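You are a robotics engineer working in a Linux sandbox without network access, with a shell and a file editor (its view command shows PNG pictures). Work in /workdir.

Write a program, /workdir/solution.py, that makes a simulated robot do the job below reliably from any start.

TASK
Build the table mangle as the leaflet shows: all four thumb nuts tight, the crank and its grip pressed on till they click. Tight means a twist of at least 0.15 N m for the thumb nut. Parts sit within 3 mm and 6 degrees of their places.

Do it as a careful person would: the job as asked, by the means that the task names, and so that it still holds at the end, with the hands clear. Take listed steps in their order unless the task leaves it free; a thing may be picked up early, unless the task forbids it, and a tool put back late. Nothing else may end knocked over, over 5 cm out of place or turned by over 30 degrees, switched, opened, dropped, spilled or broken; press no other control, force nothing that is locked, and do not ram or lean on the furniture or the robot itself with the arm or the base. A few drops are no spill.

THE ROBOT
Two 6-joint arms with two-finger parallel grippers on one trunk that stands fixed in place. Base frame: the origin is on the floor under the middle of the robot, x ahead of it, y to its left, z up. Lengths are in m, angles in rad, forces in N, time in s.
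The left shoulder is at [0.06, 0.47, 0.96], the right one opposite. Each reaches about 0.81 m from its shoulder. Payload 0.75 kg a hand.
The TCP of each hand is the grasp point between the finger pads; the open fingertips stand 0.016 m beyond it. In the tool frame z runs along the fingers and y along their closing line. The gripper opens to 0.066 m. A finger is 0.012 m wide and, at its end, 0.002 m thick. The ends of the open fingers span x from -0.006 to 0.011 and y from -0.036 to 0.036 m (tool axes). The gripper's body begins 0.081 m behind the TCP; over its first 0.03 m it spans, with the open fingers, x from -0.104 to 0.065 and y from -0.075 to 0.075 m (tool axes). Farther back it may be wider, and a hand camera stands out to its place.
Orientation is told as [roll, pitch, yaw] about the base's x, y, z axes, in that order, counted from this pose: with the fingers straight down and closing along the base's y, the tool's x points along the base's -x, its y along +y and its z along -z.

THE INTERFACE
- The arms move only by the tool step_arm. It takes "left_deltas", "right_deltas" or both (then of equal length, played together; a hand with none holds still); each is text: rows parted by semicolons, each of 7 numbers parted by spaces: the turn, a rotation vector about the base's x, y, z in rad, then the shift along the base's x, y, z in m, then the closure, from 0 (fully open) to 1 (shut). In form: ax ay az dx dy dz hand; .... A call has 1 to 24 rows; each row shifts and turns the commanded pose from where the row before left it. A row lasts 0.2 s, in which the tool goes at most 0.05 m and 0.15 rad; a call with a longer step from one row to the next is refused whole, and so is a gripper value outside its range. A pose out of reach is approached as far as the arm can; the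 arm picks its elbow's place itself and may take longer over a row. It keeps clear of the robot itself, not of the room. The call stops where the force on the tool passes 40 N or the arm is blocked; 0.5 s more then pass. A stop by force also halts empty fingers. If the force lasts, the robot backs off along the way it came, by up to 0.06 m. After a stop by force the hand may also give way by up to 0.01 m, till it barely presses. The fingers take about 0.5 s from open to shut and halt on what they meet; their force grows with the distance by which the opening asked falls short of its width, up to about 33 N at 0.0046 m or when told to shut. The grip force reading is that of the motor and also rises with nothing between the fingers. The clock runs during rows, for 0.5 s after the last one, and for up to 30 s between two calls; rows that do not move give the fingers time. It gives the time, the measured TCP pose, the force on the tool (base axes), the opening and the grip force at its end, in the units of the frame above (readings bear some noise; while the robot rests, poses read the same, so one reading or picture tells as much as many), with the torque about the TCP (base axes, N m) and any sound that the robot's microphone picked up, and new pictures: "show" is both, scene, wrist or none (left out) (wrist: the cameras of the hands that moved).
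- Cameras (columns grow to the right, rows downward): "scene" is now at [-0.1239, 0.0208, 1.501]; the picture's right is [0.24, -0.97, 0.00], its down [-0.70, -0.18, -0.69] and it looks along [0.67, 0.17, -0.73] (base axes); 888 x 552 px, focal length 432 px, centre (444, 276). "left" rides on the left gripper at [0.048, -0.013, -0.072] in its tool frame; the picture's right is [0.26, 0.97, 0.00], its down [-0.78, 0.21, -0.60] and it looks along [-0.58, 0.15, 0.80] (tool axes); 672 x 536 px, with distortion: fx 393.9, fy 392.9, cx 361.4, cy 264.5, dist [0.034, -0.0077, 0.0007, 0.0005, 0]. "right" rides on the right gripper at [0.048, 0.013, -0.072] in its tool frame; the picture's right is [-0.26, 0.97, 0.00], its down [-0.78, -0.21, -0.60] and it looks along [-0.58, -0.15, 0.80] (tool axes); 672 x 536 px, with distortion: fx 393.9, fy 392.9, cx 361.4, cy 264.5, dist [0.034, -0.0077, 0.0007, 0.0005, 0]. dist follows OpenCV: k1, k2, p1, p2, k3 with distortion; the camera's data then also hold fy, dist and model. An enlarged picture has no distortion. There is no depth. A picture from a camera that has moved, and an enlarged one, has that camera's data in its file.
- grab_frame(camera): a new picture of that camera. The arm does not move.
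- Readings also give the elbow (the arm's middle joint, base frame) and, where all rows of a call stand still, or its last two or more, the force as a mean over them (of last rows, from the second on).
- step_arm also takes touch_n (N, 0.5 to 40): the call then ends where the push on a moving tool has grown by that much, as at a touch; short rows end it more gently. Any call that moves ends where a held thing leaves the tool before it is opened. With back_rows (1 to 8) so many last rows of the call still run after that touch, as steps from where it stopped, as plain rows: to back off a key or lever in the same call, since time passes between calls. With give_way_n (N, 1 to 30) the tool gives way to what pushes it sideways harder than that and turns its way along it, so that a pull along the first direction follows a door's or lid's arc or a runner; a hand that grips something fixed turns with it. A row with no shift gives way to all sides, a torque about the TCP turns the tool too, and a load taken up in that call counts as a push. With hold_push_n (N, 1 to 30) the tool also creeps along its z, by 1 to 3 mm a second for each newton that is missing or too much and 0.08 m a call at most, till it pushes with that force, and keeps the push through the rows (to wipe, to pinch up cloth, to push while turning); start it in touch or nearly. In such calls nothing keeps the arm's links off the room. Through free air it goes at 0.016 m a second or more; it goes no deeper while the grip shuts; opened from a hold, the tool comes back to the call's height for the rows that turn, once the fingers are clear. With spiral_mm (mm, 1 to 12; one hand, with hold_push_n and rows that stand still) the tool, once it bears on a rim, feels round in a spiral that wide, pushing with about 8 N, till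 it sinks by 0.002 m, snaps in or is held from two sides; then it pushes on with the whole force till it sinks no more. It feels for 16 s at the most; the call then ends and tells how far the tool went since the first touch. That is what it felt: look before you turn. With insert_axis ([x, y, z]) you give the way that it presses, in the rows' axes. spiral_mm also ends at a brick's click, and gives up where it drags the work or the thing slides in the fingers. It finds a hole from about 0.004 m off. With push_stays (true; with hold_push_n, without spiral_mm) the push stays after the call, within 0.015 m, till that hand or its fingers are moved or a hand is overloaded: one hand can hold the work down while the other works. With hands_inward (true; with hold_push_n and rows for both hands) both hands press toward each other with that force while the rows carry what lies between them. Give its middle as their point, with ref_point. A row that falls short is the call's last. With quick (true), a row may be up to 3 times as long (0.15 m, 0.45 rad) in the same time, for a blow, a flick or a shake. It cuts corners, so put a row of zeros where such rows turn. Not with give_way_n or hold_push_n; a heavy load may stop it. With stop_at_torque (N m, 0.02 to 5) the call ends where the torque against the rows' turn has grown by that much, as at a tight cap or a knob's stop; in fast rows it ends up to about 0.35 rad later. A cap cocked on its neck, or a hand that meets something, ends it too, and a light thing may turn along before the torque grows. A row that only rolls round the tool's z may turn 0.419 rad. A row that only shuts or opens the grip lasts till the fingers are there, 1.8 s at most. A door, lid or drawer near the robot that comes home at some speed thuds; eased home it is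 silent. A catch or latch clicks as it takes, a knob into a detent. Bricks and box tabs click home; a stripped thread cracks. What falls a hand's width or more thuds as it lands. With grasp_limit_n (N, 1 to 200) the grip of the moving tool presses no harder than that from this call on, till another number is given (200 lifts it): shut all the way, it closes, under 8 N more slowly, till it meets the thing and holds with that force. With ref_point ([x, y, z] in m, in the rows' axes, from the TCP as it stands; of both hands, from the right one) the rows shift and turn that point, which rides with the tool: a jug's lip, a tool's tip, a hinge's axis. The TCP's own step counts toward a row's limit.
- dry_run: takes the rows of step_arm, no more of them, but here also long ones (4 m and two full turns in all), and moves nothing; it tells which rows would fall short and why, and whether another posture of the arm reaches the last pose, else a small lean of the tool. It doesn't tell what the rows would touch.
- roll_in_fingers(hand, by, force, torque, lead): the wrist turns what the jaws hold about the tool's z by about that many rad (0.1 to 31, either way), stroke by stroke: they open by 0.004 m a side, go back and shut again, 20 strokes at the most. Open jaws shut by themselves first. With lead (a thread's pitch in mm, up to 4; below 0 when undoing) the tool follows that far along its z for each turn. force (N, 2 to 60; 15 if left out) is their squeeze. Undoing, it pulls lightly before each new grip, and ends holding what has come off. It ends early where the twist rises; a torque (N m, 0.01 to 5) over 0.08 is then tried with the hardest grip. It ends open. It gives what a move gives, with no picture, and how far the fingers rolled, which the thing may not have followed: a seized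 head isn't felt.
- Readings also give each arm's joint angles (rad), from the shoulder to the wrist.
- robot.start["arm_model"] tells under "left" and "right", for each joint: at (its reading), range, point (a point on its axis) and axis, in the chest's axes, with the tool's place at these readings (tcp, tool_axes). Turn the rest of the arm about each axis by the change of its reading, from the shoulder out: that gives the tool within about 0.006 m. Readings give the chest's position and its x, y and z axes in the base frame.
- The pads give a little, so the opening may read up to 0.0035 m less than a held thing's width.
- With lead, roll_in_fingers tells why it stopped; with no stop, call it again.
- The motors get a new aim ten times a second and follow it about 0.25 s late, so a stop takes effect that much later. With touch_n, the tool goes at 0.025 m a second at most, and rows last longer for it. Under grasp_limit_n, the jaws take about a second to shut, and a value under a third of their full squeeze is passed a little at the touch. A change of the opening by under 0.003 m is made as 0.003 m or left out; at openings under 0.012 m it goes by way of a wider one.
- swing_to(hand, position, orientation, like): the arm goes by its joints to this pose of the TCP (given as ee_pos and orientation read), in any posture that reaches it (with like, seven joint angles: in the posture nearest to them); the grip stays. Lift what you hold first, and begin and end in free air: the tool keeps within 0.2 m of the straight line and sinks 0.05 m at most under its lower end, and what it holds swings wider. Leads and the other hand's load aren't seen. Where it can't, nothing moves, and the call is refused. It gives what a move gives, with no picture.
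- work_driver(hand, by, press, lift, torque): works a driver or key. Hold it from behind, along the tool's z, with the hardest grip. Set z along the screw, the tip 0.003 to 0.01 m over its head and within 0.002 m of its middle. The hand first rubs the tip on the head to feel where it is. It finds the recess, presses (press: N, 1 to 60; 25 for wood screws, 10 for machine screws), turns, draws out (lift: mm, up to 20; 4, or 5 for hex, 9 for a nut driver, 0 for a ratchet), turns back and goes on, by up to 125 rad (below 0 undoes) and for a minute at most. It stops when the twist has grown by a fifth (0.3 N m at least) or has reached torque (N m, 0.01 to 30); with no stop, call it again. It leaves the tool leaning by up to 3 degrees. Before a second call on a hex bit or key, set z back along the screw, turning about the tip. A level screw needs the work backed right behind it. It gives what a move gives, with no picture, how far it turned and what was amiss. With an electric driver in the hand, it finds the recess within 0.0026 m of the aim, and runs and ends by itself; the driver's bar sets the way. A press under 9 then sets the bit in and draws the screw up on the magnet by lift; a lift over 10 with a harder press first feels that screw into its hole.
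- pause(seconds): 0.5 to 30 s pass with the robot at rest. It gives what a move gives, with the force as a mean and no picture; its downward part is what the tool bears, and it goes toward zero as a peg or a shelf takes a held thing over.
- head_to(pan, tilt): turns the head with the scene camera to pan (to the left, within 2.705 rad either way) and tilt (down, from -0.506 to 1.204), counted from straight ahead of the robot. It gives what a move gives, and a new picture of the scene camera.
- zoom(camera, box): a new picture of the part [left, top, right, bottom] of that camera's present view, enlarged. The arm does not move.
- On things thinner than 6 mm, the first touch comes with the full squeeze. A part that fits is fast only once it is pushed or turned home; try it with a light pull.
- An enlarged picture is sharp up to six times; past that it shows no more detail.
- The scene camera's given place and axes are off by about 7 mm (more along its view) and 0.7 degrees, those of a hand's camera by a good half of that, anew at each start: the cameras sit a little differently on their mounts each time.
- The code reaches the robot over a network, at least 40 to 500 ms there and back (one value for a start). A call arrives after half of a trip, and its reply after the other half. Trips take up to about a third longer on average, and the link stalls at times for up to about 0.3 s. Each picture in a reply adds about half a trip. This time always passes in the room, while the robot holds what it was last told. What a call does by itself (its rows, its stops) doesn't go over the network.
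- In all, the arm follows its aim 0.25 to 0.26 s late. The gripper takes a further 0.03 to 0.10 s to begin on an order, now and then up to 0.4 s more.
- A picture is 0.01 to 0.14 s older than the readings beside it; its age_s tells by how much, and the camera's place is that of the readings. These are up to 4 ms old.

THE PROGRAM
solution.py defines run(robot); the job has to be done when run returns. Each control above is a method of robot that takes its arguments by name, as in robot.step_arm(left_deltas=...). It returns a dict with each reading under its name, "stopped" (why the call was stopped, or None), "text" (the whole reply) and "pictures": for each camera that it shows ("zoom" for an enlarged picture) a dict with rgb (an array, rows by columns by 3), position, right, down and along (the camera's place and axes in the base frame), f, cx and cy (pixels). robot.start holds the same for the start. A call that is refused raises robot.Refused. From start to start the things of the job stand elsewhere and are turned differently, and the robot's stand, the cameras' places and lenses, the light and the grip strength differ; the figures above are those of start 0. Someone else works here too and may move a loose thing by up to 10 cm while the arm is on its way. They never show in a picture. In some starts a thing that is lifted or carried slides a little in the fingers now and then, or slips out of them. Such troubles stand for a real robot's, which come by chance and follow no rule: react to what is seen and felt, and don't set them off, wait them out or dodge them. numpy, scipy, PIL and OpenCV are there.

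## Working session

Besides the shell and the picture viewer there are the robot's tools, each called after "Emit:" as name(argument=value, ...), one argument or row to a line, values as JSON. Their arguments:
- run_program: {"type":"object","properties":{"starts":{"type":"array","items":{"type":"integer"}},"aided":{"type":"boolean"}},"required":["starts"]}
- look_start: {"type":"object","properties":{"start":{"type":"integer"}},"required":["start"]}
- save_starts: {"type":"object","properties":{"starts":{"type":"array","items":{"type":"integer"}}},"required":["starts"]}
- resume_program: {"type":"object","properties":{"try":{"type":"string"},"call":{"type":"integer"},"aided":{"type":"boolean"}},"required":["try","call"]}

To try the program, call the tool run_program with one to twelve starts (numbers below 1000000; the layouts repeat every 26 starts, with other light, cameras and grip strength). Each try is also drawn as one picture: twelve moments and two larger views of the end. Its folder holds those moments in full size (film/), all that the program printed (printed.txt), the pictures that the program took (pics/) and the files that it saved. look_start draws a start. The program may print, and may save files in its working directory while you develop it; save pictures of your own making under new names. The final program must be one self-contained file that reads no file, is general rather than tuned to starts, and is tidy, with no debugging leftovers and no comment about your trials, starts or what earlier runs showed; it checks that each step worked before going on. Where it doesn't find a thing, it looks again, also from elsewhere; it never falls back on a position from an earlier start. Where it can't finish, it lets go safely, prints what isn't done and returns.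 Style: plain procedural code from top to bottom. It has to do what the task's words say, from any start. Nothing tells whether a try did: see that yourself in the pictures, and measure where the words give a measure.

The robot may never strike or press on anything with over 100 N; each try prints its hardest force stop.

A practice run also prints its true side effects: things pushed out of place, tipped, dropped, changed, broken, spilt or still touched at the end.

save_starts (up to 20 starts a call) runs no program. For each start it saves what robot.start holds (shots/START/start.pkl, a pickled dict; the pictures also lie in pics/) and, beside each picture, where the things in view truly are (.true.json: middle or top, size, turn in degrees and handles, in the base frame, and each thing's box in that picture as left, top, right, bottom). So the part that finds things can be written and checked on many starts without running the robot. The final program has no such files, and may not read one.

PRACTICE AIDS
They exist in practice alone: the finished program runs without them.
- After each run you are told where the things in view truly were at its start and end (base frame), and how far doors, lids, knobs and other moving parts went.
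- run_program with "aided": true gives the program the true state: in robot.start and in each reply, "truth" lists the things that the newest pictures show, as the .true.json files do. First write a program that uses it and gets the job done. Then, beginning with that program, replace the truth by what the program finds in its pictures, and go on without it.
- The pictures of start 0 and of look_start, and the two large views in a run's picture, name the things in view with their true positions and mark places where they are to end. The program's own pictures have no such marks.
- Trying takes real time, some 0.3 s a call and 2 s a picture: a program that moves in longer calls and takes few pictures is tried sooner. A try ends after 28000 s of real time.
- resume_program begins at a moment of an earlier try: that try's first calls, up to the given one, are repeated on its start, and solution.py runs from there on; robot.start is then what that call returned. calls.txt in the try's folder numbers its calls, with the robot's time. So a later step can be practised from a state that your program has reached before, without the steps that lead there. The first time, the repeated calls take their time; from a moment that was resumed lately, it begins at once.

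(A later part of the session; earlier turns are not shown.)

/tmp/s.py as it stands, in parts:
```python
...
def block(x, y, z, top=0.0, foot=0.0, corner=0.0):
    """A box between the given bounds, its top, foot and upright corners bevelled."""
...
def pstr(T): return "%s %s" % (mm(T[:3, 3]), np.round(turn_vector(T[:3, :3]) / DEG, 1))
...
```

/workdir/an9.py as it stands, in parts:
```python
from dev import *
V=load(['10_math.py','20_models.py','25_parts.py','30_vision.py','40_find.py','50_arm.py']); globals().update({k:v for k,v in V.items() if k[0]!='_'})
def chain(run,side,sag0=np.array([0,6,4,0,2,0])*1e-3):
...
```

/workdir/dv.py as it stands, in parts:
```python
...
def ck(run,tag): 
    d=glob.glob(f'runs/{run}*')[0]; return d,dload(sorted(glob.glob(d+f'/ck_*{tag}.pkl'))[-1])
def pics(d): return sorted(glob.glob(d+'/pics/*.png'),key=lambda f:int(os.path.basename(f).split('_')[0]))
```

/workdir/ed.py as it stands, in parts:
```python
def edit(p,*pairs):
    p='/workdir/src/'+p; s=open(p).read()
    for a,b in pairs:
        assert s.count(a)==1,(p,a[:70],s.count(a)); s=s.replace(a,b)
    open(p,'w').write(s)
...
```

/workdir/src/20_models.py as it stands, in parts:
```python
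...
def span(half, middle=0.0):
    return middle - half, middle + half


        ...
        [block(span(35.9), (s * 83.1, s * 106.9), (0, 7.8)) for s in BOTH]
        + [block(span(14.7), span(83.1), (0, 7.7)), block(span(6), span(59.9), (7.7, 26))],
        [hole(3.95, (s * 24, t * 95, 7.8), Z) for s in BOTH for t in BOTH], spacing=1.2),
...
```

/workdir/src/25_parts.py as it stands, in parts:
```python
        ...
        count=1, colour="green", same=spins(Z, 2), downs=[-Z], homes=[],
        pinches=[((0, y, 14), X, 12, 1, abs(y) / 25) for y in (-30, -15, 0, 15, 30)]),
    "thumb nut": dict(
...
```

```bash
cd /workdir && cat src/30_vision.py src/40_find.py
```

```text
# ---------------------------------------------------------------- pictures

def view_of(picture):
    """A picture without distortion, with its camera's pose."""
    rgb, f, cx, cy = np.ascontiguousarray(picture["rgb"]), picture["f"], picture["cx"], picture["cy"]
    valid = np.ones(rgb.shape[:2], np.uint8)
    if "dist" in picture:
        lens = np.array([[f, 0, cx], [0, picture["fy"], cy], [0, 0, 1]])
        plain = np.array([[f, 0, cx], [0, f, cy], [0, 0, 1]])
        maps = cv2.initUndistortRectifyMap(lens, np.array(picture["dist"], float), None, plain, rgb.shape[1::-1], cv2.CV_32FC1)
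        rgb, valid = cv2.remap(rgb, *maps, cv2.INTER_CUBIC), cv2.remap(valid, *maps, cv2.INTER_NEAREST)
    u, _, vt = np.linalg.svd(np.column_stack([picture["right"], picture["down"], picture["along"]]))
    told = pose(picture["position"], u @ vt)
    valid = cv2.erode(valid, np.ones((7, 7), np.uint8), borderValue=0)
    return {"rgb": rgb, "valid": valid, "f": f, "centre": np.array([cx, cy]) - 0.5, "told": told, "pose": told, "smooth": {}}


def project(view, points):
    local = carry(inverse(view["pose"]), points)
    return view["centre"] + view["f"] * local[..., :2] / np.maximum(local[..., 2:], 0.005), local[..., 2]


def sight_line(view, pixel):
    return unit(view["pose"][:3, :3] @ np.r_[(np.asarray(pixel) - view["centre"]) / view["f"], 1])


def smoothed(view, blur):
    """The picture with its dark tones lifted, blurred by so many pixels."""
    if blur not in view["smooth"]:
        tones = np.log(np.arange(256, dtype=np.float32) + 45) * 110
        view["smooth"][blur] = cv2.GaussianBlur(tones[view["rgb"]], (0, 0), blur)
    return view["smooth"][blur]


def hidden(view, points, pixels, things):
    """Which points the things hide from the camera."""
    out = np.zeros(len(points), bool)
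    if not len(points):
        return out
    low, high = pixels.min(0), pixels.max(0)
    for thing in things:
        model, back = thing["shape"], inverse(thing["pose"])
        middle, distance = project(view, middle_of(thing))
        reach = 2 * view["f"] * model["radius"] / max(distance - model["radius"], 1e-4)
        if not in_view(view, thing) or np.any(middle + reach < low) or np.any(middle - reach > high):
            continue
        eye, local = carry(back, view["pose"][:3, 3]), carry(back, points)
        local = local + unit(eye - local) * 0.25 * MM
        for body in model["solids"]:
            outline, depth = project(view, carry(thing["pose"], body["corners"]))
            near = ~out
            if depth.min() > 0.006:
                near &= np.all((pixels >= outline.min(0)) & (pixels <= outline.max(0)), axis=1)
            if near.any() and depth.max() > 0:
                normals, offsets = body["planes"][:, :3], body["planes"][:, 3] + 0.04 * MM - thing.get("margin", 0)
                start, end = local[near] @ normals.T + offsets, normals @ eye + offsets
                crossing = start / np.where(np.abs(start - end) < 1e-12, 1e-12, start - end)
                enter = np.where(start > 0, np.where(end < start, crossing, 9), 0).max(axis=1)
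                leave = np.where((end > 0) & (start <= 0), crossing, 1).min(axis=1)
                out[near] = (enter < leave) & (end.max() > 0)
    return out


def visible_edges(view, group, others, gap):
    """Points on the edges of a group of things that the view shows, about gap pixels apart.

    Gives the points, their edges' normals in the picture (outward on an outline), whether they lie
    on an outline, and the thing that each belongs to.
    """
    found, height, width = [np.zeros((0, 9))], *view["valid"].shape
    for index, thing in enumerate(group):
        if not in_view(view, thing):
            continue
        model, T = thing["shape"], thing["pose"]
        to_eye = carry(inverse(T), view["pose"][:3, 3]) - model["points"]
        distance = np.linalg.norm(to_eye, axis=1)
        f1, f2 = (model["n1"] * to_eye).sum(1) / distance, (model["n2"] * to_eye).sum(1) / distance
        outline = (f1 > 0) != (f2 > 0)
        keep = (outline | (np.minimum(f1, f2) > 0.08) & model["sharp"]) & (model["rank"] * gap * distance < model["length"] * view["f"])
        points, along = carry(T, model["points"][keep]), model["along"][keep] @ T[:3, :3].T
        outward = (model["n1"] + model["n2"])[keep] @ T[:3, :3].T
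        pixels, depth = project(view, points)
        tangent = project(view, points + along * 1e-4)[0] - pixels
        normals = unit(tangent[:, ::-1] * [1, -1])
        normals *= np.where(((project(view, points + outward * 1e-4)[0] - pixels) * normals).sum(1) < 0, -1, 1)[:, None]
        column, row = np.clip(np.round(pixels), 0, [width - 1, height - 1]).astype(int).T
        good = (depth > 0.02) & (view["valid"][row, column] > 0) & (np.linalg.norm(tangent, axis=1) * depth > 0.25e-4 * view["f"])
        found.append(np.c_[points, normals, outline[keep], np.full(len(points), index), pixels][good])
    found = np.vstack(found)
    found = found[~hidden(view, found[:, :3], found[:, 7:], list(group) + list(others))]
    return found[:, :3], found[:, 3:5], found[:, 5] > 0, found[:, 6].astype(int)


def edge_candidates(view, pixels, normals, reach):
    """For each pixel the strongest edges across its normal: their offsets and strengths (0 to 1)."""
    blur = 0.7 if reach < 8 else 1.2 if reach < 20 else 2.0
    stride = 0.5 if reach < 8 else 1.0
    offsets = np.arange(-reach - 1, reach + 1.01, stride)
    line = pixels[:, None] + offsets[None, :, None] * normals[:, None]
    image, tangents = smoothed(view, blur), normals[:, None, ::-1] * [1, -1]
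    slopes = [np.gradient(cv2.remap(image, (line + side * blur * tangents).astype(np.float32), None, cv2.INTER_CUBIC,
                                    borderMode=cv2.BORDER_REPLICATE), stride, axis=1) for side in (-2.0, 0.0, 2.0)]
    slope = np.linalg.norm(sum(slopes) / 3, axis=2) - 0.25 * np.linalg.norm(slopes[0] - slopes[2], axis=2)
    left, middle, right = slope[:, :-2], slope[:, 1:-1], slope[:, 2:]
    peaks = np.where((middle > left) & (middle >= right), np.maximum(middle - 0.6, 0), 0)
    best = np.argsort(-peaks, axis=1)[:, :5]
    left, middle, right, peaks = (np.take_along_axis(a, best, 1) for a in (left, middle, right, peaks))
    exact = 0.5 * (left - right) / np.minimum(left - 2 * middle + right, -1e-6)
    return offsets[1:-1][best] + stride * np.clip(exact, -0.5, 0.5), peaks / (peaks + 4.0 / blur)


def edge_slopes(view, points, normals, pivot):
    """How far a step about the pivot moves the points across their edges, in pixels."""
    R = view["pose"][:3, :3]
    local = (points - view["pose"][:3, 3]) @ R
    across = np.c_[normals, -(normals * local[:, :2]).sum(1) / local[:, 2]] * view["f"] / local[:, 2:] @ R.T
    return np.c_[across, np.cross(points - pivot, across)]


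def in_view(view, thing):
    local, radius = carry(inverse(view["pose"]), middle_of(thing)), thing["shape"]["radius"]
    low, high = -view["centre"] / view["f"], (view["valid"].shape[::-1] - view["centre"]) / view["f"]
    return bool(np.all(local[:2] - low * local[2] > -radius * np.hypot(1, low)) and np.all(high * local[2] - local[:2] > -radius * np.hypot(1, high)))


def match(views, things, others=(), rig=None, reaches=(10, 4), steps=None, gap=5.0):
    """Moves things till their edges lie on those in the pictures, each as far as its "cov" allows.

    The rig, a hand or the head, may move as well and takes along the views and things that ride on
    it. steps[0] is the rig's step about its pivot and steps[1:] are those of the things about their
    middles. Each thing gets a score, the share of its edge points that found an edge.
    """
    rig = rig or {"pivot": np.zeros(3)}
    steps = np.zeros((len(things) + 1, 6)) if steps is None else steps.copy()
    pivots = [rig["pivot"]] + [middle_of(thing) for thing in things]
    free = [k for k, item in enumerate([rig] + things) if "cov" in item]
    weight = block_diag(*[np.linalg.inv(([rig] + things)[k]["cov"]) for k in free])
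    riding = np.array([thing.get("rides", False) for thing in things], int)
    seen, hits, owners = 0 * weight, np.zeros(0), np.zeros(0, int)
    for reach in tuple(reaches) + (None,):
        lift = nudge(steps[0], pivots[0])
        here = [ridden(dict(thing, pose=nudge(step, pivot) @ thing["pose"]), lift) for thing, step, pivot in zip(things, steps[1:], pivots[1:])]
        shifted = [ridden(view, lift) for view in views]
        if reach is None:
            break
        data = []
        for view in shifted:
            screens = [ridden(thing, lift) for thing in list(others) + view.get("screens", [])]
            points, normals, _, owner = visible_edges(view, here, screens, gap if reach < 8 else 1.5 * gap)
            if len(points):
                slopes = np.zeros((len(points), len(steps), 6))
                slopes[:, 0] = edge_slopes(view, points, normals, pivots[0] + steps[0, :3]) * (riding[owner] - view.get("rides", 0))[:, None]
                slopes[np.arange(len(points)), owner + 1] = edge_slopes(view, points, normals, np.array([middle_of(t) for t in here])[owner])
                data.append((slopes[:, free].reshape(len(points), -1), owner, *edge_candidates(view, project(view, points)[0], normals, reach)))
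        if not data:
            continue
        slopes, owners, offsets, strengths = (np.concatenate(part) for part in zip(*data))
        step = np.zeros(len(weight))
        for width in np.geomspace(reach / 2, max(0.7, reach / 7), 7):
            share = strengths * np.exp(-0.5 * ((offsets - (slopes @ step)[:, None]) / width) ** 2)
            total = share.sum(1) + 1e-9
            trust = total / (total + 0.2) * np.minimum(total, 1) / (2 * width) ** 2
            seen = slopes.T @ (slopes * trust[:, None])
            step = np.linalg.solve(seen + weight, slopes.T @ (trust * (share * offsets).sum(1) / total) - weight @ steps[free].ravel())
        steps[free] += step.reshape(-1, 6)
        hits = (strengths * np.exp(-0.5 * (offsets - (slopes @ step)[:, None]) ** 2)).max(axis=1)
    covs = np.linalg.inv(seen + weight)
    covs = {k: covs[6 * n:6 * n + 6, 6 * n:6 * n + 6] for n, k in enumerate(free)}
    counts = np.bincount(owners, minlength=len(things))
    scores = np.bincount(owners, hits, len(things)) / np.maximum(counts, 1)
    return {"steps": steps, "things": here, "views": shifted, "covs": covs, "scores": scores, "counts": counts, "lift": lift,
            "score": hits.sum() / (len(hits) + 5), "strain": float(steps[free].ravel() @ weight @ steps[free].ravel())}


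def ridden(item, lift):
    return dict(item, pose=lift @ item["pose"]) if item.get("rides") else item


def edge_fields(image, blur=1.0):
    """How strongly each pixel lies on an edge, as the cosine and sine of twice the edge's angle."""
    gx, gy = cv2.Sobel(image, -1, 1, 0) / 8, cv2.Sobel(image, -1, 0, 1) / 8
    xx, xy, yy = (gx * gx).sum(2), (gx * gy).sum(2), (gy * gy).sum(2)
    power = np.sqrt(xx + yy) + 1e-6
    return [cv2.GaussianBlur(a / power / (power + 6), (0, 0), blur) for a in (xx - yy, 2 * xy)]


def fields_of(view, scale):
    if ("fields", scale) not in view["smooth"]:
        view["smooth"]["fields", scale] = edge_fields(smoothed(view, 0.7 if scale == 1 else 0.6 * scale)[::scale, ::scale])
    return view["smooth"]["fields", scale]


def best_shifts(view, group, others, reach, count):
    """The shifts in the picture, of up to reach pixels, at which the group's edges meet most edges."""
    scale = max(1, int(round(reach / 20)))
    points, normals, _, _ = visible_edges(view, group, others, 3.0 * scale)
    if len(points) < 8:
        return []
    half = int(reach / scale) + 1
    fields = [np.pad(field, (half, half + 1)) for field in fields_of(view, scale)]
    total = np.zeros((2 * half + 1,) * 2, np.float32)
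    for (u, v), (nx, ny) in zip(np.round(project(view, points)[0] / scale).astype(int), normals):
        window = np.s_[v:v + 2 * half + 1, u:u + 2 * half + 1]
        total += (nx * nx - ny * ny) * fields[0][window] + 2 * nx * ny * fields[1][window]
    rows, columns = np.nonzero(total == cv2.dilate(total, np.ones((5, 5), np.uint8)))
    order = np.argsort(-total[rows, columns])[:count]
    return [(total[rows[k], columns[k]] / len(points), (np.array([columns[k], rows[k]]) - half) * scale) for k in order]


def search(view, things, others=(), rig=None, count=3):
    """Like match, from several starts. What may be far off is the rig or, with none, the one thing."""
    points = visible_edges(view, things, others, 8.0)[0]
    if len(points) < 4:
        return match([view], things, others, rig, (4,))
    cov, pivot, row, sign = (rig["cov"], rig["pivot"], 0, -1) if rig else (things[0]["cov"], middle_of(things[0]), 1, 1)
    slopes = np.stack([sign * edge_slopes(view, points, np.tile(axis, (len(points), 1)), pivot) for axis in np.eye(2)], axis=1)
    common = slopes.mean(0)
    gain = cov @ common.T @ np.linalg.inv(common @ cov @ common.T + np.eye(2))
    reach = min(3 * np.sqrt(np.linalg.eigvalsh(common @ cov @ common.T)[-1]), 160)
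    rest = np.linalg.cholesky(cov - gain @ common @ cov + 1e-12 * np.eye(6))
    _, sizes, modes = np.linalg.svd(slopes.reshape(-1, 6) @ rest / np.sqrt(len(points)), full_matrices=False)
    starts = []
    for share in (0, -1, 1, -2, 2)[:1 if sizes[0] < 3 else 3 if sizes[0] < 6 else 5] if reach > 6 else ():
        steps = np.zeros((len(things) + 1, 6))
        steps[row] = share * rest @ modes[0]
        bent = match([view], things, others, rig, (), steps)
        for value, shift in best_shifts(bent["views"][0], bent["things"], [ridden(t, bent["lift"]) for t in others], reach, count):
            start = steps.copy()
            start[row] += gain @ shift
            starts.append((value, start))
    starts.sort(key=lambda start: -start[0])
    starts = [start for value, start in starts[:count] if value > 0.75 * starts[0][0]] or [None]
    reaches = (int(np.clip(2.5 * sizes[0], 8, 30)), 8, 4)[int(sizes[0] < 4):]
    return max((match([view], things, others, rig, reaches, start) for start in starts), key=lambda fit: fit["score"] - 0.002 * fit["strain"])


def scatter(views, thing, others, count=4):
    """Like match for one thing, from the best of many random steps within its "cov"."""
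    rng, pivot, root = np.random.default_rng(0), middle_of(thing), np.linalg.cholesky(thing["cov"] + 1e-12 * np.eye(6))
    edges = [(view, *visible_edges(view, [thing], list(others) + view.get("screens", []), 9.0)[:2]) for view in views]
    steps = rng.standard_normal((1, 2400, 6)) * rng.choice([0.4, 0.8, 1.3], (1, 2400, 1)) @ root.T
    for scale, keep in ((4, 24), (2, 1)):
        values = np.zeros(steps.shape[:2])
        for view, points, normals in edges:
            swung = np.cross(steps[..., None, 3:], points - pivot)
            pixels = project(view, points + steps[..., None, :3] + swung + np.cross(steps[..., None, 3:], swung) / 2)[0]
            (nx, ny), (cosine, sine) = normals.T, fields_of(view, scale)
            column, row = np.moveaxis(np.clip(np.round(pixels / scale), 0, np.array(sine.shape[::-1]) - 1).astype(int), -1, 0)
            values += cosine[row, column] @ (nx * nx - ny * ny) + sine[row, column] @ (2 * nx * ny)
        order = np.argsort(-values, axis=1)[:, :keep]
        best, values = np.take_along_axis(steps, order[..., None], 1).reshape(-1, 6), np.take_along_axis(values, order, 1).ravel()
        steps = best[:, None] + 0.12 * rng.standard_normal((len(best), 60, 6)) @ root.T
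    starts = [np.zeros(6)]
    for step in best[np.argsort(-values)]:
        if len(starts) <= count and all(norm((step - start) * np.repeat([1, thing["shape"]["radius"]], 3)) > 2 * MM for start in starts):
            starts.append(step)
    return max((match(views, [thing], others, None, (10, 6, 4), np.array([0 * start, start])) for start in starts),
               key=lambda fit: fit["score"] - 0.002 * fit["strain"])


def silhouette(view, things, scale=1):
    """The pixels that the things cover."""
    mask = np.zeros(view["valid"][::scale, ::scale].shape, np.uint8)
    for thing in things:
        for body in thing["shape"]["solids"] if in_view(view, thing) else ():
            pixels, depth = project(view, carry(thing["pose"], body["corners"]))
            if depth.max() > 0.01:
                cv2.fillConvexPoly(mask, cv2.convexHull(np.round(pixels / scale * 8).astype(np.int32)), 1, shift=3)
    return mask


# ---------------------------------------------------------------- finding loose parts

RESTING = spread((1.5, 1.5, 0.25), (0.4, 0.4, 4))
LEANING = spread(2.5, 6)
TEMPLATES = {}


def ramp(values, low, high):
    return np.clip((values - low) / (high - low), 0, 1)


def colour_masks(view, things):
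    """How well each pixel has each of the parts' colours, judged against the wood of the board."""
    tones = np.log(cv2.GaussianBlur(view["rgb"], (0, 0), 1.0).astype(np.float32) + 8)
    warm = (tones[..., 0] - tones[..., 2] > 0.3) & (view["valid"] > 0)
    bare = warm & (silhouette(view, things[:1]) > silhouette(view, [t for t in things[1:] if t["name"] != "table"]))
    tones = tones - (np.median(tones[bare], axis=0) if bare.sum() > 2000 else [5.25, 5.05, 4.6])
    light, red, yellow = tones.mean(2), tones[..., 0] - tones[..., 1], tones[..., 1] - tones[..., 2]
    grey = ramp(yellow, -0.08, -0.22) * ramp(red - 0.4 * yellow, -0.2, -0.1) * ramp(red, 0.45, 0.3) * ramp(yellow, -0.75, -0.6)
    return {"brass": ramp(yellow + 0.12 * light, 0.14, 0.34), "red": ramp(red, 0.35, 0.6) * ramp(yellow, 0.4, 0.2),
            "green": ramp(red, -0.28, -0.4) * ramp(yellow, -0.42, -0.3), "blue": ramp(yellow, -0.6, -0.8), "steel": grey,
            "cream": grey * ramp(light, -0.7, -0.3),
            "black": np.maximum(grey * ramp(light, -0.2, -0.6), ramp(light, -1.1, -1.6) * ramp(yellow, 0.45, 0.25) * ramp(np.abs(red), 0.5, 0.3))}


def sphere(count):
    k = np.arange(count) + 0.5
    z, a = 1 - 2 * k / count, k * np.pi * (3 - np.sqrt(5))
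    return np.c_[np.sqrt(1 - z * z) * np.cos(a), np.sqrt(1 - z * z) * np.sin(a), z]


SIGHTS = sphere(200)


def template(name, sight):
    """80 edge points of a part as seen along one of the SIGHTS: place, normal, whether on the outline."""
    if (name, sight) not in TEMPLATES:
        model, R = SHAPES[name], turn_between(Z, SIGHTS[sight])
        view = {"pose": pose(model["middle"] - SIGHTS[sight] * model["radius"] * 15, R), "f": 1500.0,
                "centre": np.array([120.0, 120.0]), "valid": np.ones((240, 240), np.uint8)}
        points, normals, outline, _ = visible_edges(view, [thing_at(name, np.eye(4))], [], 4.0)
        inside = cv2.erode(silhouette(view, [thing_at(name, np.eye(4))]), np.ones((5, 5), np.uint8))
        column, row = np.round(project(view, points)[0] + 2 * normals).astype(int).T
        rows = np.c_[points - model["middle"], normals @ R[:, :2].T, outline & (inside[row, column] == 0)]
        TEMPLATES[name, sight] = rows[np.linspace(0, len(rows) - 1, 80).astype(int)]
    return TEMPLATES[name, sight]


def on_level(view, pixel, height):
    eye, line = view["pose"][:3, 3], sight_line(view, pixel)
    return eye + line * (height - eye[2]) / min(line[2], -0.05)


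def likely_turns(view, name, mask, free, centre, turns, count):
    """Of the given orientations, the few that best explain the picture near centre, with their pixels."""
    half, slack, (pixel, depth) = 27, 14, project(view, centre)
    scale = 24 * depth / (view["f"] * SHAPES[name]["radius"])
    size = 2 * (half + slack) + 1
    warp = np.c_[scale * np.eye(2), half + slack - scale * pixel]
    image = smoothed(view, max(0.7, round(0.5 / scale, 1)))
    image, mask, free = (cv2.warpAffine(a, warp, (size, size), borderMode=cv2.BORDER_REPLICATE) for a in (image, mask, free))
    mask = cv2.GaussianBlur(mask, (0, 0), 1.3)
    fields = np.stack(edge_fields(image, 0.8) + [-0.2 * cv2.Sobel(mask, -1, 1, 0), -0.2 * cv2.Sobel(mask, -1, 0, 1)]) * free
    windows = np.lib.stride_tricks.sliding_window_view(fields, (2 * slack + 1,) * 2, axis=(1, 2)).reshape(-1, (2 * slack + 1) ** 2)
    turns = np.array(turns)
    rows = np.array([template(name, sight) for sight in np.argmax(unit(centre - view["pose"][:3, 3]) @ turns @ SIGHTS.T, axis=1)])
    points = centre + rows[..., :3] @ turns.transpose(0, 2, 1)
    pixels = project(view, points)[0]
    nx, ny = np.moveaxis(unit(project(view, points + 1e-4 * rows[..., 3:6] @ turns.transpose(0, 2, 1))[0] - pixels), 2, 0)
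    column, row = np.moveaxis(np.clip(np.round((pixels - pixel) * scale).astype(int) + half, 0, 2 * half), 2, 0)
    outline = rows[..., 6] / np.maximum(rows[..., 6].mean(1, keepdims=True), 0.2)
    weights = np.stack([nx * nx - ny * ny, 2 * nx * ny, nx * outline, ny * outline], axis=2).astype(np.float32)
    cells = (row * (2 * half + 1) + column)[..., None] + np.arange(4) * (2 * half + 1) ** 2
    values = csr_matrix((weights.ravel(), cells.ravel(), np.arange(len(turns) + 1) * 320), (len(turns), len(windows))) @ windows / 80
    best, found = values.max(1), []
    for k in np.argsort(-best)[:40 * count]:
        if len(found) < count and best[k] > 0.8 * best.max() and all(turn_apart(name, turns[k], R) > 25 * DEG for R, _ in found):
            shift = np.array(divmod(values[k].argmax(), 2 * slack + 1))[::-1] - slack
            found.append((turns[k], pixel + shift / scale))
    return found


def come_to_rest(view, thing, supports):
    """Slides a thing along the line of sight till it lies on something."""
    line, corners = unit(middle_of(thing) - view["pose"][:3, 3]), carry(thing["pose"], thing["shape"]["corners"])
    line = line / -min(line[2], -0.2)
    lowest = pose(line * (corners[:, 2].min() + 10 * MM)) @ thing["pose"]
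    low, high = 0.0, 0.0
    while high < 40 * MM and gap_to(dict(thing, pose=pose(-line * high) @ lowest), supports, MM) < -0.7 * MM:
        low, high = high, high + 2.5 * MM
    for _ in range(4 if high else 0):
        half = (low + high) / 2
        low, high = (half, high) if gap_to(dict(thing, pose=pose(-line * half) @ lowest), supports, MM) < -0.7 * MM else (low, half)
    T = pose(-line * (high + 0.6 * MM * (high > 0))) @ lowest
    return dict(thing, pose=T)


def rating(view, thing, score, mask, free):
    """How well a fitted thing explains the picture: by its edges and by its colour."""
    inside = silhouette(view, [thing])
    reach = 1 + 2 * int(0.12 * np.sqrt(inside.sum()) + 1)
    shown, near = inside * free, (cv2.dilate(inside, np.ones((reach, reach), np.uint8)) - inside) * free
    agreement = (mask * shown).sum() / (shown.sum() + (mask * near).sum() + 1)
    return float(score * np.sqrt(agreement) * min(1.0, shown.sum() / (0.7 * inside.sum() + 1)) ** 0.5)


def fitted(view, thing, things, mask, free):
    fit = match([view], [thing], things, None, (max(5, int(thing["shape"]["radius"] * 0.15 * view["f"] / project(view, middle_of(thing))[1])), 6, 4), gap=3.0)
    thing = fit["things"][0]
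    return dict(thing, rating=rating(view, thing, fit["score"], mask, free) - 0.03 * thing["leaning"])


def identify(view, name, pixel, things, mask, free, thorough=True):
    """The pose of a part of this kind that best explains the picture around a pixel."""
    kind, found = KINDS[name], []
    centre = on_level(view, pixel, min(SHAPES[name]["high"] - SHAPES[name]["low"]) / 2)
    for R, at in likely_turns(view, name, mask, free, centre, lying_turns(name, 48), 4):
        thing = thing_at(name, centred(name, R, on_level(view, at, centre[2])), cov=spread((3, 3, 0.25), (0.4, 0.4, 8)), leaning=False)
        found.append(fitted(view, come_to_rest(view, thing, things), things, mask, free))
    best = max(found, key=lambda thing: thing["rating"], default={"rating": 0})
    crowd = [t for t in things if t["name"] not in ("board", "table")]
    may_lean = found and (abs(edge_distance(centre)) < SHAPES[name]["radius"] or gap_to(best, crowd, 2 * MM) < 2 * MM)
    if best["rating"] > 0.15 and (may_lean or thorough and best["rating"] < 0.4) and SHAPES[name]["radius"] < 0.05:
        turns = ([turn_between(kind["axis"], axis) for axis in sphere(400)] if "axis" in kind else
                 [yaw @ turn_between(down, -Z) for down in sphere(150) for yaw in spins(Z, 24)])
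        for R, at in likely_turns(view, name, mask, free, centre, turns, 5):
            thing = thing_at(name, centred(name, R, on_level(view, at, centre[2])), cov=spread(2, 10), leaning=True)
            for _ in range(2):
                thing = fitted(view, come_to_rest(view, thing, things), things, mask, free)
            found.append(thing)
    return max(found, key=lambda thing: thing["rating"], default=None)


def edge_distance(point):
    """How far within the board's outline a point lies."""
    board = SHAPES["board"]
    return float(np.min(np.r_[point[:2] - board["low"][:2], board["high"][:2] - point[:2]]))


def blobs(view, name, mask, count):
    """The pixels around which the mask has about as much of its colour as such a part shows."""
    model, distance = SHAPES[name], project(view, on_level(view, np.array(mask.shape[::-1]) / 2, 0))[1]
    size = model["radius"] * view["f"] / distance
    step = max(1, int(size / 8))
    density = cv2.GaussianBlur(cv2.blur(mask, (step, step))[::step, ::step], (0, 0), 0.45 * size / step, borderType=cv2.BORDER_CONSTANT)
    sides = np.sort(model["high"] - model["low"])
    least = 0.1 * min(1.0, sides[0] * sides[2] / model["radius"] ** 2)
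    rows, columns = np.nonzero((density == cv2.dilate(density, np.ones((7, 7), np.uint8))) & (density > least))
    peaks = [np.array([columns[k], rows[k]]) * float(step) for k in np.argsort(-density[rows, columns])[:count]]
    if model["radius"] > 0.03:
        _, _, boxes, _ = cv2.connectedComponentsWithStats(cv2.morphologyEx((mask > 0.5).astype(np.uint8), cv2.MORPH_CLOSE, np.ones((5, 5), np.uint8)))
        boxes = [box for box in boxes[1:] if 0.9 * size < np.hypot(box[2], box[3]) < 3 * size and box[4] > least * size ** 2]
        peaks = [box[:2] + box[2:4] / 2 for box in boxes[:count]] + peaks[:count - 2]
    return peaks


def missing(things):
    return [name for name, kind in KINDS.items() for _ in range(kind["count"] - sum(t["name"] == name for t in things))]


def find_parts(views, things, screens):
    """Adds to things the parts that are missing from them and that the views show."""
    masks = [colour_masks(view, things + screens) for view in views]
    zone = thing_at("table", np.eye(4))
    zones = [silhouette(view, [zone, dict(zone, pose=spot(0, 0, 28))]) for view in views]
    for names in (("frame", "drive roller", "top roller", "top bar", "drip pan"),
                  ("buffer", "grip", "lower bearing", "upper bearing", "thumb nut", "crank")):
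        found, names = [], [name for name in names if name in missing(things)]
        for view, colours, zone in zip(views, masks, zones):
            solid_things = [t for t in things + screens if t["name"] not in ("board", "table")]
            free = (view["valid"] > silhouette(view, [t for t in solid_things if t["name"] not in ("holders", "leaflet", "drip pan")])).astype(np.float32)
            unexplained = zone * (1 - cv2.dilate(silhouette(view, solid_things), np.ones((5, 5), np.uint8))) * view["valid"]
            for name in names:
                mask, at_home = colours[KINDS[name]["colour"]].astype(np.float32), 0
                for home in KINDS[name]["homes"]:
                    thing = thing_at(name, home, cov=spread((1, 1, 0.25), (0.4, 0.4, 1.5)), leaning=False)
                    if in_view(view, thing) and view["valid"][tuple(np.clip(project(view, middle_of(thing))[0].astype(int), 0, np.array(mask.shape[::-1]) - 1))[::-1]]:
                        found.append(fitted(view, thing, [t for t in things if t["name"] != "holders"] + screens, mask, free))
                        found[-1]["rating"] *= 1.2
                        at_home += found[-1]["rating"] > 0.4
                if at_home < KINDS[name]["count"]:
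                    found += [identify(view, name, pixel, things + screens, mask, free) for pixel in blobs(view, name, mask * unexplained, KINDS[name]["count"] + 3)]
        new = []
        for thing in sorted(filter(None, found), key=lambda thing: -thing["rating"]):
            if thing["rating"] > 0.25 and thing["name"] in missing(things) and gap_to(thing, [t for t in things if t["name"] in KINDS], MM) > -3 * MM \
                    and all(norm(middle_of(thing) - middle_of(other)) > 15 * MM for other in new):
                new.append(dict(thing, cov=LEANING if thing["leaning"] else RESTING))
                things.append(new[-1])
```

```bash
cd /workdir && ls; ls runs | tail -8; ls pics | head -50; cat st.py lg.py ov.py dv.py build.py
```

```text
an1.py
an10.py
an11.py
an2.py
an3.py
an4.py
an5.py
an6.py
an7.py
an8.py
an9.py
ba.pkl
ba.py
build.py
cal1.pkl
cal1.py
dev.py
dv.py
ed.py
g1.py
g2.py
g3.py
lay.py
lay2.py
lg.py
models_par.py
mont.py
mv.py
obs6.pkl
ov.py
ov1.py
ov2.py
pics
reg.pkl
runs
shots
solution.py
src
st.py
start0
t1.py
t2.py
t3.py
tri.py
w1.py
w2.py
w3.py
w4.py
w5.py
w6.py
w7.py
w8.py
x1.py
013_start4
014_start4
015_start4
016_start1
016_start2
016_start4
017_start4
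018_start4
all0.png
all1.png
all2.png
m.png
m1.png
m2.png
sL0.png
sL1.png
sR0.png
sR1.png
import sys,glob,re
for d in sorted(glob.glob(f'/workdir/runs/{sys.argv[1]}*')):
    L=open(d+'/log.txt').read().split('\n'); out=[]; cur=None
    for l in L:
        m=re.search(r'^\s*(\d+).*=== STEP (\d+)',l)
        if m: cur=[f's{m[2]}@{m[1]}']; out.append(cur); continue
        if cur is None: cur=['pre']; out.append(cur)
        for k,t in (('pick = False','pickF'),('slide_in = False','slideF'),('fit_part = False','fitF'),('PUT_DOWN','relay'),('SURVEY','survey'),('STOPPED','STOP'),('LOST','LOST'),('s None','noplan'),('Traceback','CRASH'),('seated False','unseated'),('screw_on = False','screwF'),('press_on = False','pressF'),('SLIP','slip'),('DROP','drop')):
            if k in l and not (t=='survey' and cur[0]=='pre'): cur.append(t)
    def fmt(c):
        r=[]
        for t in c[1:]:
            if r and r[-1][0]==t: r[-1][1]+=1
            else: r.append([t,1])
        return c[0]+('['+' '.join(t+(str(n) if n>1 else '') for t,n in r)+']' if r else '')
    print(d.split('/')[-1],' '.join(map(fmt,out)),'|',L[-2][:50])
import sys,glob,re
d=glob.glob(f'/workdir/runs/{sys.argv[1]}*')[0]; a,b=int(sys.argv[2]),int(sys.argv[3]); pat=sys.argv[4] if len(sys.argv)>4 else ''
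for l in open(d+'/log.txt'):
    try: n=int(l[:5])
    except: 
        if a<=n<=b: print(l.rstrip())
        continue
    if a<=n<=b and re.search(pat,l):
        l=l[:5]+l[10:].strip(); l=re.sub(r'\[\s+','[',l); l=re.sub(r'\s+\]',']',l); l=re.sub(r'\s+',' ',l); l=re.sub(r'(?<![\d])-?0\.(?!\d)','0',l); l=re.sub(r'\| \w[\w ]* 0.00/0 \[.*?\] \[.*?\]','',l)
        l=re.sub(r'\[(-?0(\.[012])? ?){3}\]','~',l); l=re.sub(r' F \[.*?\]','',l) if len(sys.argv)<6 else l; l=re.sub(r' \d+\.\ds','',l)
        print(l[:200])
from dev import *
d=glob.glob(f'runs/{sys.argv[1]}*')[0]; ims=[]; lab=[]; S=float(os.environ.get('S',1))
F=sorted(glob.glob(d+'/ov/*.jpg')); N=np.array([int(f[-8:-4]) for f in F])
for a in sys.argv[2:]:
    k=np.abs(N-int(a)).argmin(); im=Image.open(F[k]); im=im.point(lambda v:255*(v/255)**.8); ims.append(im.resize((int(im.width*S),int(im.height*S)),Image.LANCZOS)); lab.append(N[k])
sheet(ims,cols=min(len(ims),2 if S>.8 else 3 if S>.55 else 4),labels=lab)
from dev import *
import time
os.system('python build.py out=/tmp/s.py'); V={}; exec(open('/tmp/s.py').read(),V); globals().update({k:v for k,v in V.items() if k[0]!='_'})
def ck(run,tag): 
    d=glob.glob(f'runs/{run}*')[0]; return d,dload(sorted(glob.glob(d+f'/ck_*{tag}.pkl'))[-1])
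def pics(d): return sorted(glob.glob(d+'/pics/*.png'),key=lambda f:int(os.path.basename(f).split('_')[0]))
import sys,glob,os
a=dict(x.split('=') for x in sys.argv[1:] if '=' in x)
s=''.join(open(f).read() for f in sorted(glob.glob('/workdir/src/[0-9][0-9]_*.py')))
if 'final' not in sys.argv:
    r=a.get('resume')
    if r:
        run,tag=r.split(':'); r=os.path.abspath(sorted(glob.glob(glob.glob(f'/workdir/runs/{run}*')[0]+f'/ck_*{tag}.pkl'))[-1]); print(r)
    tr=[n for n in ("pick","confirm","put_down","fit_part","offer","line_up","slide_in","survey","scout","search_bench","screw_on","press_on","hang_crank") if f'def {n}(' in s]
    s+=f'\nDEV_RESUME={r!r}\nDEV_LAST={int(a.get("last",99))}\nDEV_SCRIPT={a.get("script")!r}\nDEV_TRACE={tr!r}\n'+open('/workdir/src/devtail.py').read()
open(a.get('out','/workdir/solution.py'),'w').write(s); compile(s,'solution.py','exec')
```

View /workdir/start0/pics/000_scene.png

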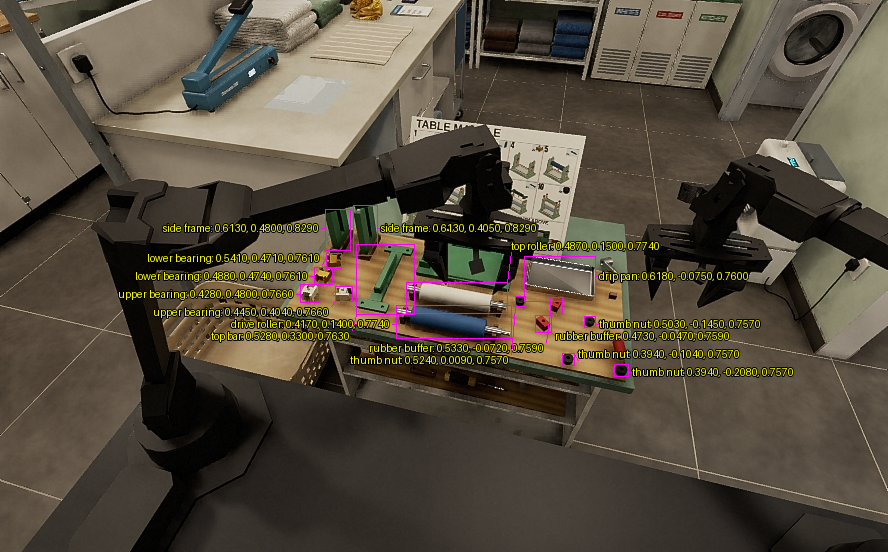

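```bash
cd /workdir; cat dev.py; python lg.py 016_start4 905 1000 | head -60
```

```text
import json,glob,pickle,sys,os
import numpy as np
from PIL import Image,ImageDraw
np.set_printoptions(precision=2,suppress=True,linewidth=200)
def load(files):
    V={'PIXEL_ORIGIN':0.5}
    exec(compile(''.join(open('src/'+f).read() for f in files),'lib','exec'),V); return V
def picture(f):
    p=json.load(open(f[:-4]+'.json')); p['rgb']=np.asarray(Image.open(f).convert('RGB')); return p
def overlay(V,view,group,others=(),s=1,crop=None,gap=3,col=(0,255,255)):
    im=Image.fromarray(view['rgb']); 
    pts=V['visible_edges'](view,group,others,gap)[0]; uv=V['project'](view,pts)[0]
    if crop=='auto' and len(uv): crop=(*(uv.min(0)-20).astype(int),*(uv.max(0)+20).astype(int))
    if crop is not None and crop!='auto': im=im.crop(crop); uv=uv-crop[:2]
    if s>20: s=s/max(im.size)
    im=im.resize((int(im.width*s),int(im.height*s)),Image.BICUBIC); d=ImageDraw.Draw(im)
    for u,v in (uv+.5)*s-.5: d.rectangle((u,v,u+0.9,v+0.9),fill=col)
    return im
def sheet(ims,out='pics/m.png',cols=3,labels=None):
    w=max(i.width for i in ims); h=max(i.height for i in ims)
    W=Image.new('RGB',(cols*w,h*((len(ims)+cols-1)//cols)))
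    for k,i in enumerate(ims):
        i=i.copy()
        if labels: ImageDraw.Draw(i).text((3,3),str(labels[k]),fill=(255,255,0),font_size=14,stroke_width=1,stroke_fill=(0,0,0))
        W.paste(i,(k%cols*w,k//cols*h))
    W.save(out)
 906 fingers 41.8 -> 41.8 0.1
 907 move l 3 by [-0.1 0.4 12.] miss [-3.3 0.7 -1.7]
 908 move l 3 by [0 0.8 33.] miss [1.3 -1. 1.5]
 909 look l [0.5 0.6 -0.2] [0.2 0 0.3] | buffer 0.79/89 [0.8 -0.1 2.3] [-0.2 0.3 -0.1]
 909 seated True [0.7 94.3 142.4] [-0.5 0.3 -0.1] seat [-0.2 94.4 140.1] ~
 909 seated True [0.7 94.3 142.4] [-0.5 0.3 -0.1] seat [-0.2 94.4 140.1] ~
 909 fit_part = True
 909 === STEP 11 ('top bar', 0) real 2152 cpu 165
 909 plan top bar [-80.5 180.5 0.2] [0.3 0.1 89.9] left cost 0.2 n1 w12 z@pick [2. 0 -10.] z@stop [0 -2. -10.] goal
 909 PICK
 910 fingers 66.0 -> 65.9 0.0
 911 move l 14 by [-89. 84.3 -137.2] miss [-1.1 2.2 -2.3]
 911 CONFIRM
 913 look l [-1.9 -2.2 -1.3] [0 0.1 -1.2] | top bar 0.73/735 [-0.2 -0.4 0.1] ~
 913 confirm = True
 914 fingers 26.0 -> 25.6 0.1
 915 move l 5 by [7.8 0.7 -25.8] miss [0.1 -1.3 1.8]
 917 look l [0.2 -0.5 0.2] ~ | top bar 0.71/694 ~ ~
 921 settle [-0.6 1.6 -0.7 0 -0.1 0] -> 0.5 in 4
 922 move l 3 by [2.8 -0.1 -15.3] miss [-1. 1. -0.9]
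 924 look l [-0.5 -0.3 -0.3] ~ | top bar 0.72/653 ~ ~
 929 settle [1.5 -0.6 1.1 0 -0.1 0.1] -> 1.9 in 5
 930 fingers 0.0 -> 15.5 32.9
 932 fingers 26.0 -> 26.6 0.1
 933 move l 3 by [-2.1 0 11.8] miss [2.2 -0.2 0.5]
 934 move l 3 by [-6.1 0.2 32.4] miss [-1.1 0.1 0.2]
 934 pick = False
 934 plan top bar [-80.7 180. 0.4] [0.2 0.1 90.1] left cost 0.4 n1 w12 z@pick [2. 0 -10.] z@stop [0 -2. -10.] goal
 934 PICK
 935 fingers 66.0 -> 65.9 0.1
 937 move l 38 by [-11.3 -1.9 -3.5] miss [-2.9 0.4 -1.2]
 937 CONFIRM
 939 look l [-3.2 -0.8 -2.4] [-0.1 1.8 -0.7] | top bar 0.73/727 [0.8 1.5 0.1] ~
 939 confirm = True
 940 fingers 26.0 -> 25.9 0.0
 941 move l 5 by [10.7 1.1 -26.1] miss [1.8 -1.7 3.]
 943 look l [-0.5 -1.1 -0.5] ~ | top bar 0.72/647 ~ ~
 944 settle [-1.9 2.6 -1.1 0 0.1 0] -> 0.6 in 1
 946 look l [0.1 0.2 0.3] ~ | top bar 0.72/661 ~ ~
 947 move l 3 by [3.1 0.4 -16.5] miss [-2.1 0.7 -1.8]
 949 look l [-0.3 -0.4 0.2] ~ | top bar 0.74/619 ~ ~
 950 settle [2.3 -0.4 1.4 0 -0.1 0] -> 0.6 in 1
 951 fingers 0.0 -> 15.5 33.4
 953 fingers 26.0 -> 26.6 0.0
 954 move l 3 by [-2.1 0 11.8] miss [1.7 0.2 -1.6]
 955 move l 3 by [-5.8 -0.1 32.5] miss [1.7 -0.2 3.3]
 955 pick = False
 955 plan top bar [-79.7 181.5 0.3] [0.1 -0.1 90.] left cost 1.4 n1 w12 z@pick [5. 0 -9.] z@stop [0 -5. -9.] goal
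 955 PICK
 956 fingers 66.0 -> 65.9 0.0
 957 move l 9 by [-23.6 -0.6 -10.9] miss [-0.1 0.3 -1.5]
 957 CONFIRM
 959 look l [6.2 -2.8 1.5] [0.5 -1.1 -0.2] | top bar 0.69/630 [0 0.5 0.2] ~
 959 confirm = True
 960 fingers 18.5 -> 18.0 0.1
 961 move l 5 by [6.8 2. -26.2] miss [-0.8 -0.1 0.8]
 963 look l [0.9 -1.3 0.6] [0 -0.3 -0.3] | top bar 0.69/500 ~ ~
 967 settle [-0.1 1. -0.5 0 0.1 0.1] -> 0.5 in 4
 968 move l 3 by [7.9 -0.3 -13.6] miss [-0.3 -0.4 -1.5]
 970 look l [1. -1.3 0.3] [-0.3 -0.4 -0.3] | top bar 0.69/495 [0.2 -0.4 0] ~
```

```bash
cd /workdir && S=1 python ov.py 016_start4 924 949 970 909
```

```text
(no output)
```

View /workdir/pics/m.png

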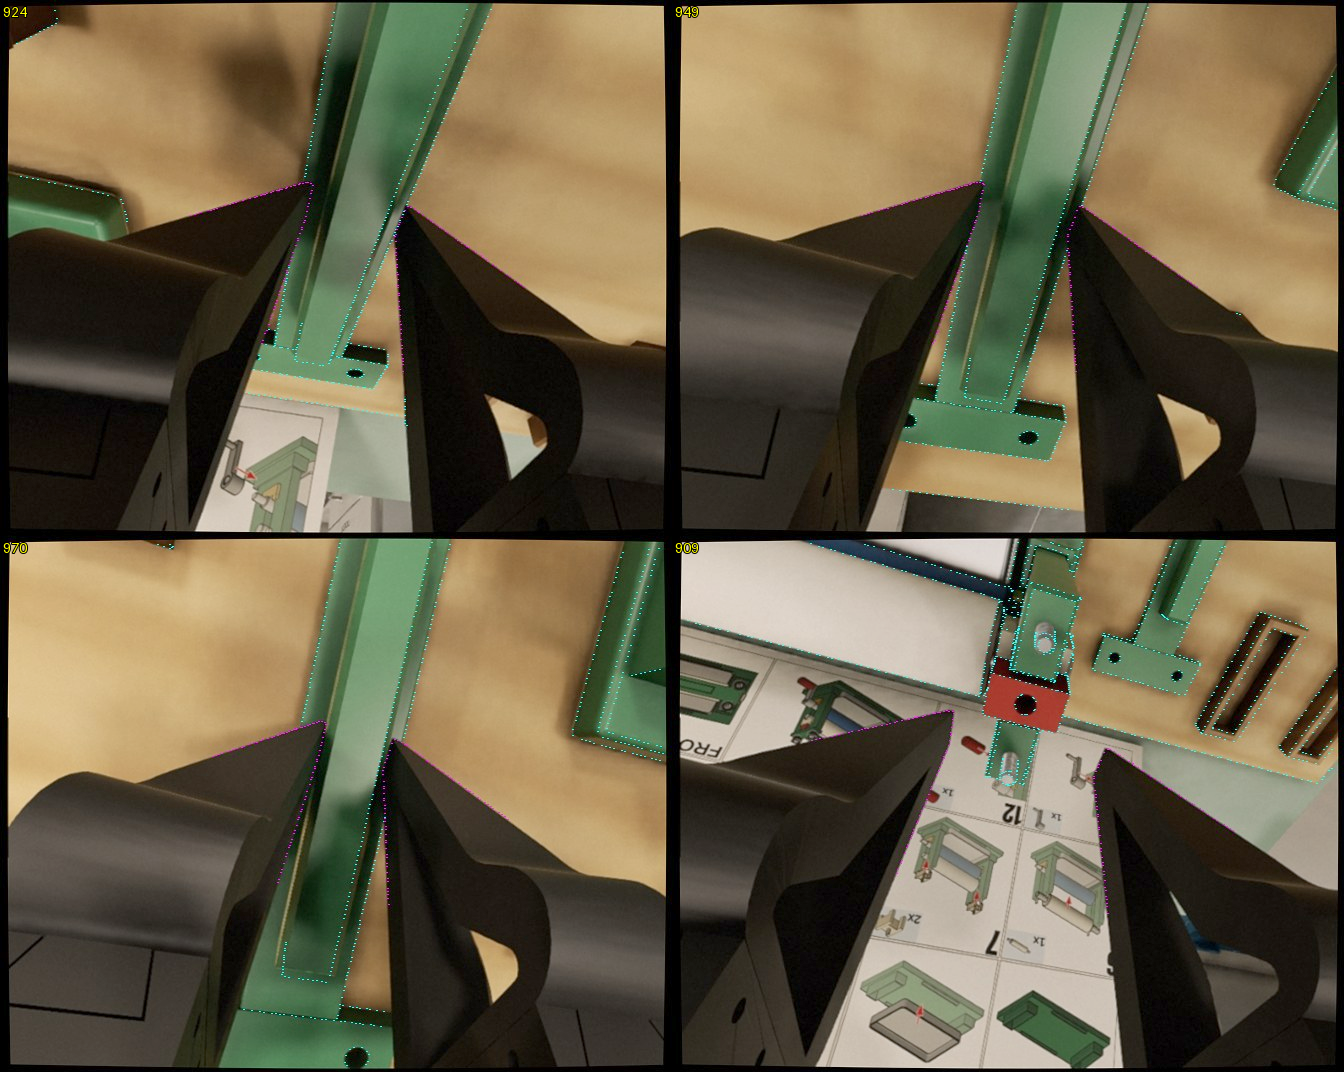

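```bash
cd /workdir && cat ed.py && python - <<'E'
from ed import *
edit('20_models.py',("block(span(6), span(59.9), (7.7, 26))]","block(span(8), span(61.5), (7.7, 26), top=2)]"))
edit('25_parts.py',("pinches=[((0, y, 14), X, 12, 1, abs(y) / 25)","pinches=[((0, y, 15), X, 16, 1, abs(y) / 25)"))
E
cat > t9.py <<'E'
from dv import *
d,c=ck('016_start4','end'); cell=c['cell']
print([ (t['name'],pstr(t['pose'])) for t in cell['things']])
P=pics(d); print(len(P),P[-5:])
bar=[t for t in cell['things'] if t['name']=='top bar'][0]
ims=[]
for f in P:
    n=int(os.path.basename(f).split('_')[0])
    if 'zoom' in f and 900<n<990: print(f)
E
python t9.py; tail -5 runs/016_start4/calls.txt | cut -c1-200; sed -n 908,911p runs/016_start4/calls.txt | cut -c1-160
```

```text
def edit(p,*pairs):
    p='/workdir/src/'+p; s=open(p).read()
    for a,b in pairs:
        assert s.count(a)==1,(p,a[:70],s.count(a)); s=s.replace(a,b)
    open(p,'w').write(s)
def between(p,a,b,new):
    p='/workdir/src/'+p; s=open(p).read(); i=s.index(a); j=s.index(b,i+1) if b else len(s)
    open(p,'w').write(s[:i]+new+s[j:])
[('board', '[0. 0. 0.] [0. 0. 0.]'), ('holders', '[0. 0. 0.] [0. 0. 0.]'), ('base', '[0. 0. 0.] [0. 0. 0.]'), ('top roller', '[ -0.3  -2.  116.3] [-0.2 -0.4  0.1]'), ('frame', '[ 0.  93.7 16. ] [-0.1  0.1 -0. ]'), ('frame', '[  1.2 -95.3  16.7] [ 0.2 -0.3  0.1]'), ('top bar', '[-76.5 176.6   0.7] [ 0.1 -0.2 90.9]'), ('drive roller', '[ 0.9  0.6 76.8] [-0.5 -0.2 -0.1]'), ('drip pan', '[-0.4 -4.  16.1] [-0.1  1.1 -0.1]'), ('buffer', '[  1.2 -96.3 142.9] [-0.  -0.2  0.3]'), ('buffer', '[  0.7  94.3 142.4] [-0.5  0.3 -0.1]'), ('grip', '[ -96.6 -267.4   10.5] [ -0.5   0.1 -16.9]'), ('thumb nut', '[-198.6 -192.8   -0.4] [-0.3 -0.2  5.2]'), ('thumb nut', '[-208.7 -329.     0.3] [-0.1  0.1  0.3]'),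 ('thumb nut', '[-166.7 -240.9   -0. ] [ 0.  -0.2  1.3]'), ('thumb nut', '[-104.8 -231.7    0.3] [-0.3 -0.1 -0.5]'), ('lower bearing', '[  0.8 -94.9  50.8] [ 0.   0.4 -0.1]'), ('lower bearing', '[ 0.  93.8 52.1] [-1.7 -0.3 -0.9]'), ('upper bearing', '[ -0.4  93.6 117.6] [-0.3 -0.4  0.5]'), ('crank', '[ -20.8 -306.2   11.4] [-11.5 -84.3 -11.3]'), ('upper bearing', '[  0.7 -93.9 117.9] [0.5 0.6 0. ]')]
409 ['runs/016_start4/pics/1251_zoom.png', 'runs/016_start4/pics/1254_left.png', 'runs/016_start4/pics/1255_zoom.png', 'runs/016_start4/pics/1257_left.png', 'runs/016_start4/pics/1258_zoom.png']
runs/016_start4/pics/966_zoom.png
runs/016_start4/pics/970_zoom.png
runs/016_start4/pics/978_zoom.png
1203 1590.8 s step_arm
1204 1592.5 s step_arm
1205 1594.3 s step_arm
1206 1599.2 s step_arm
1207 1604.2 s step_arm
908 1181.8 s step_arm
909 1181.9 s grab_frame
910 1183.5 s step_arm
911 1188.1 s step_arm
```

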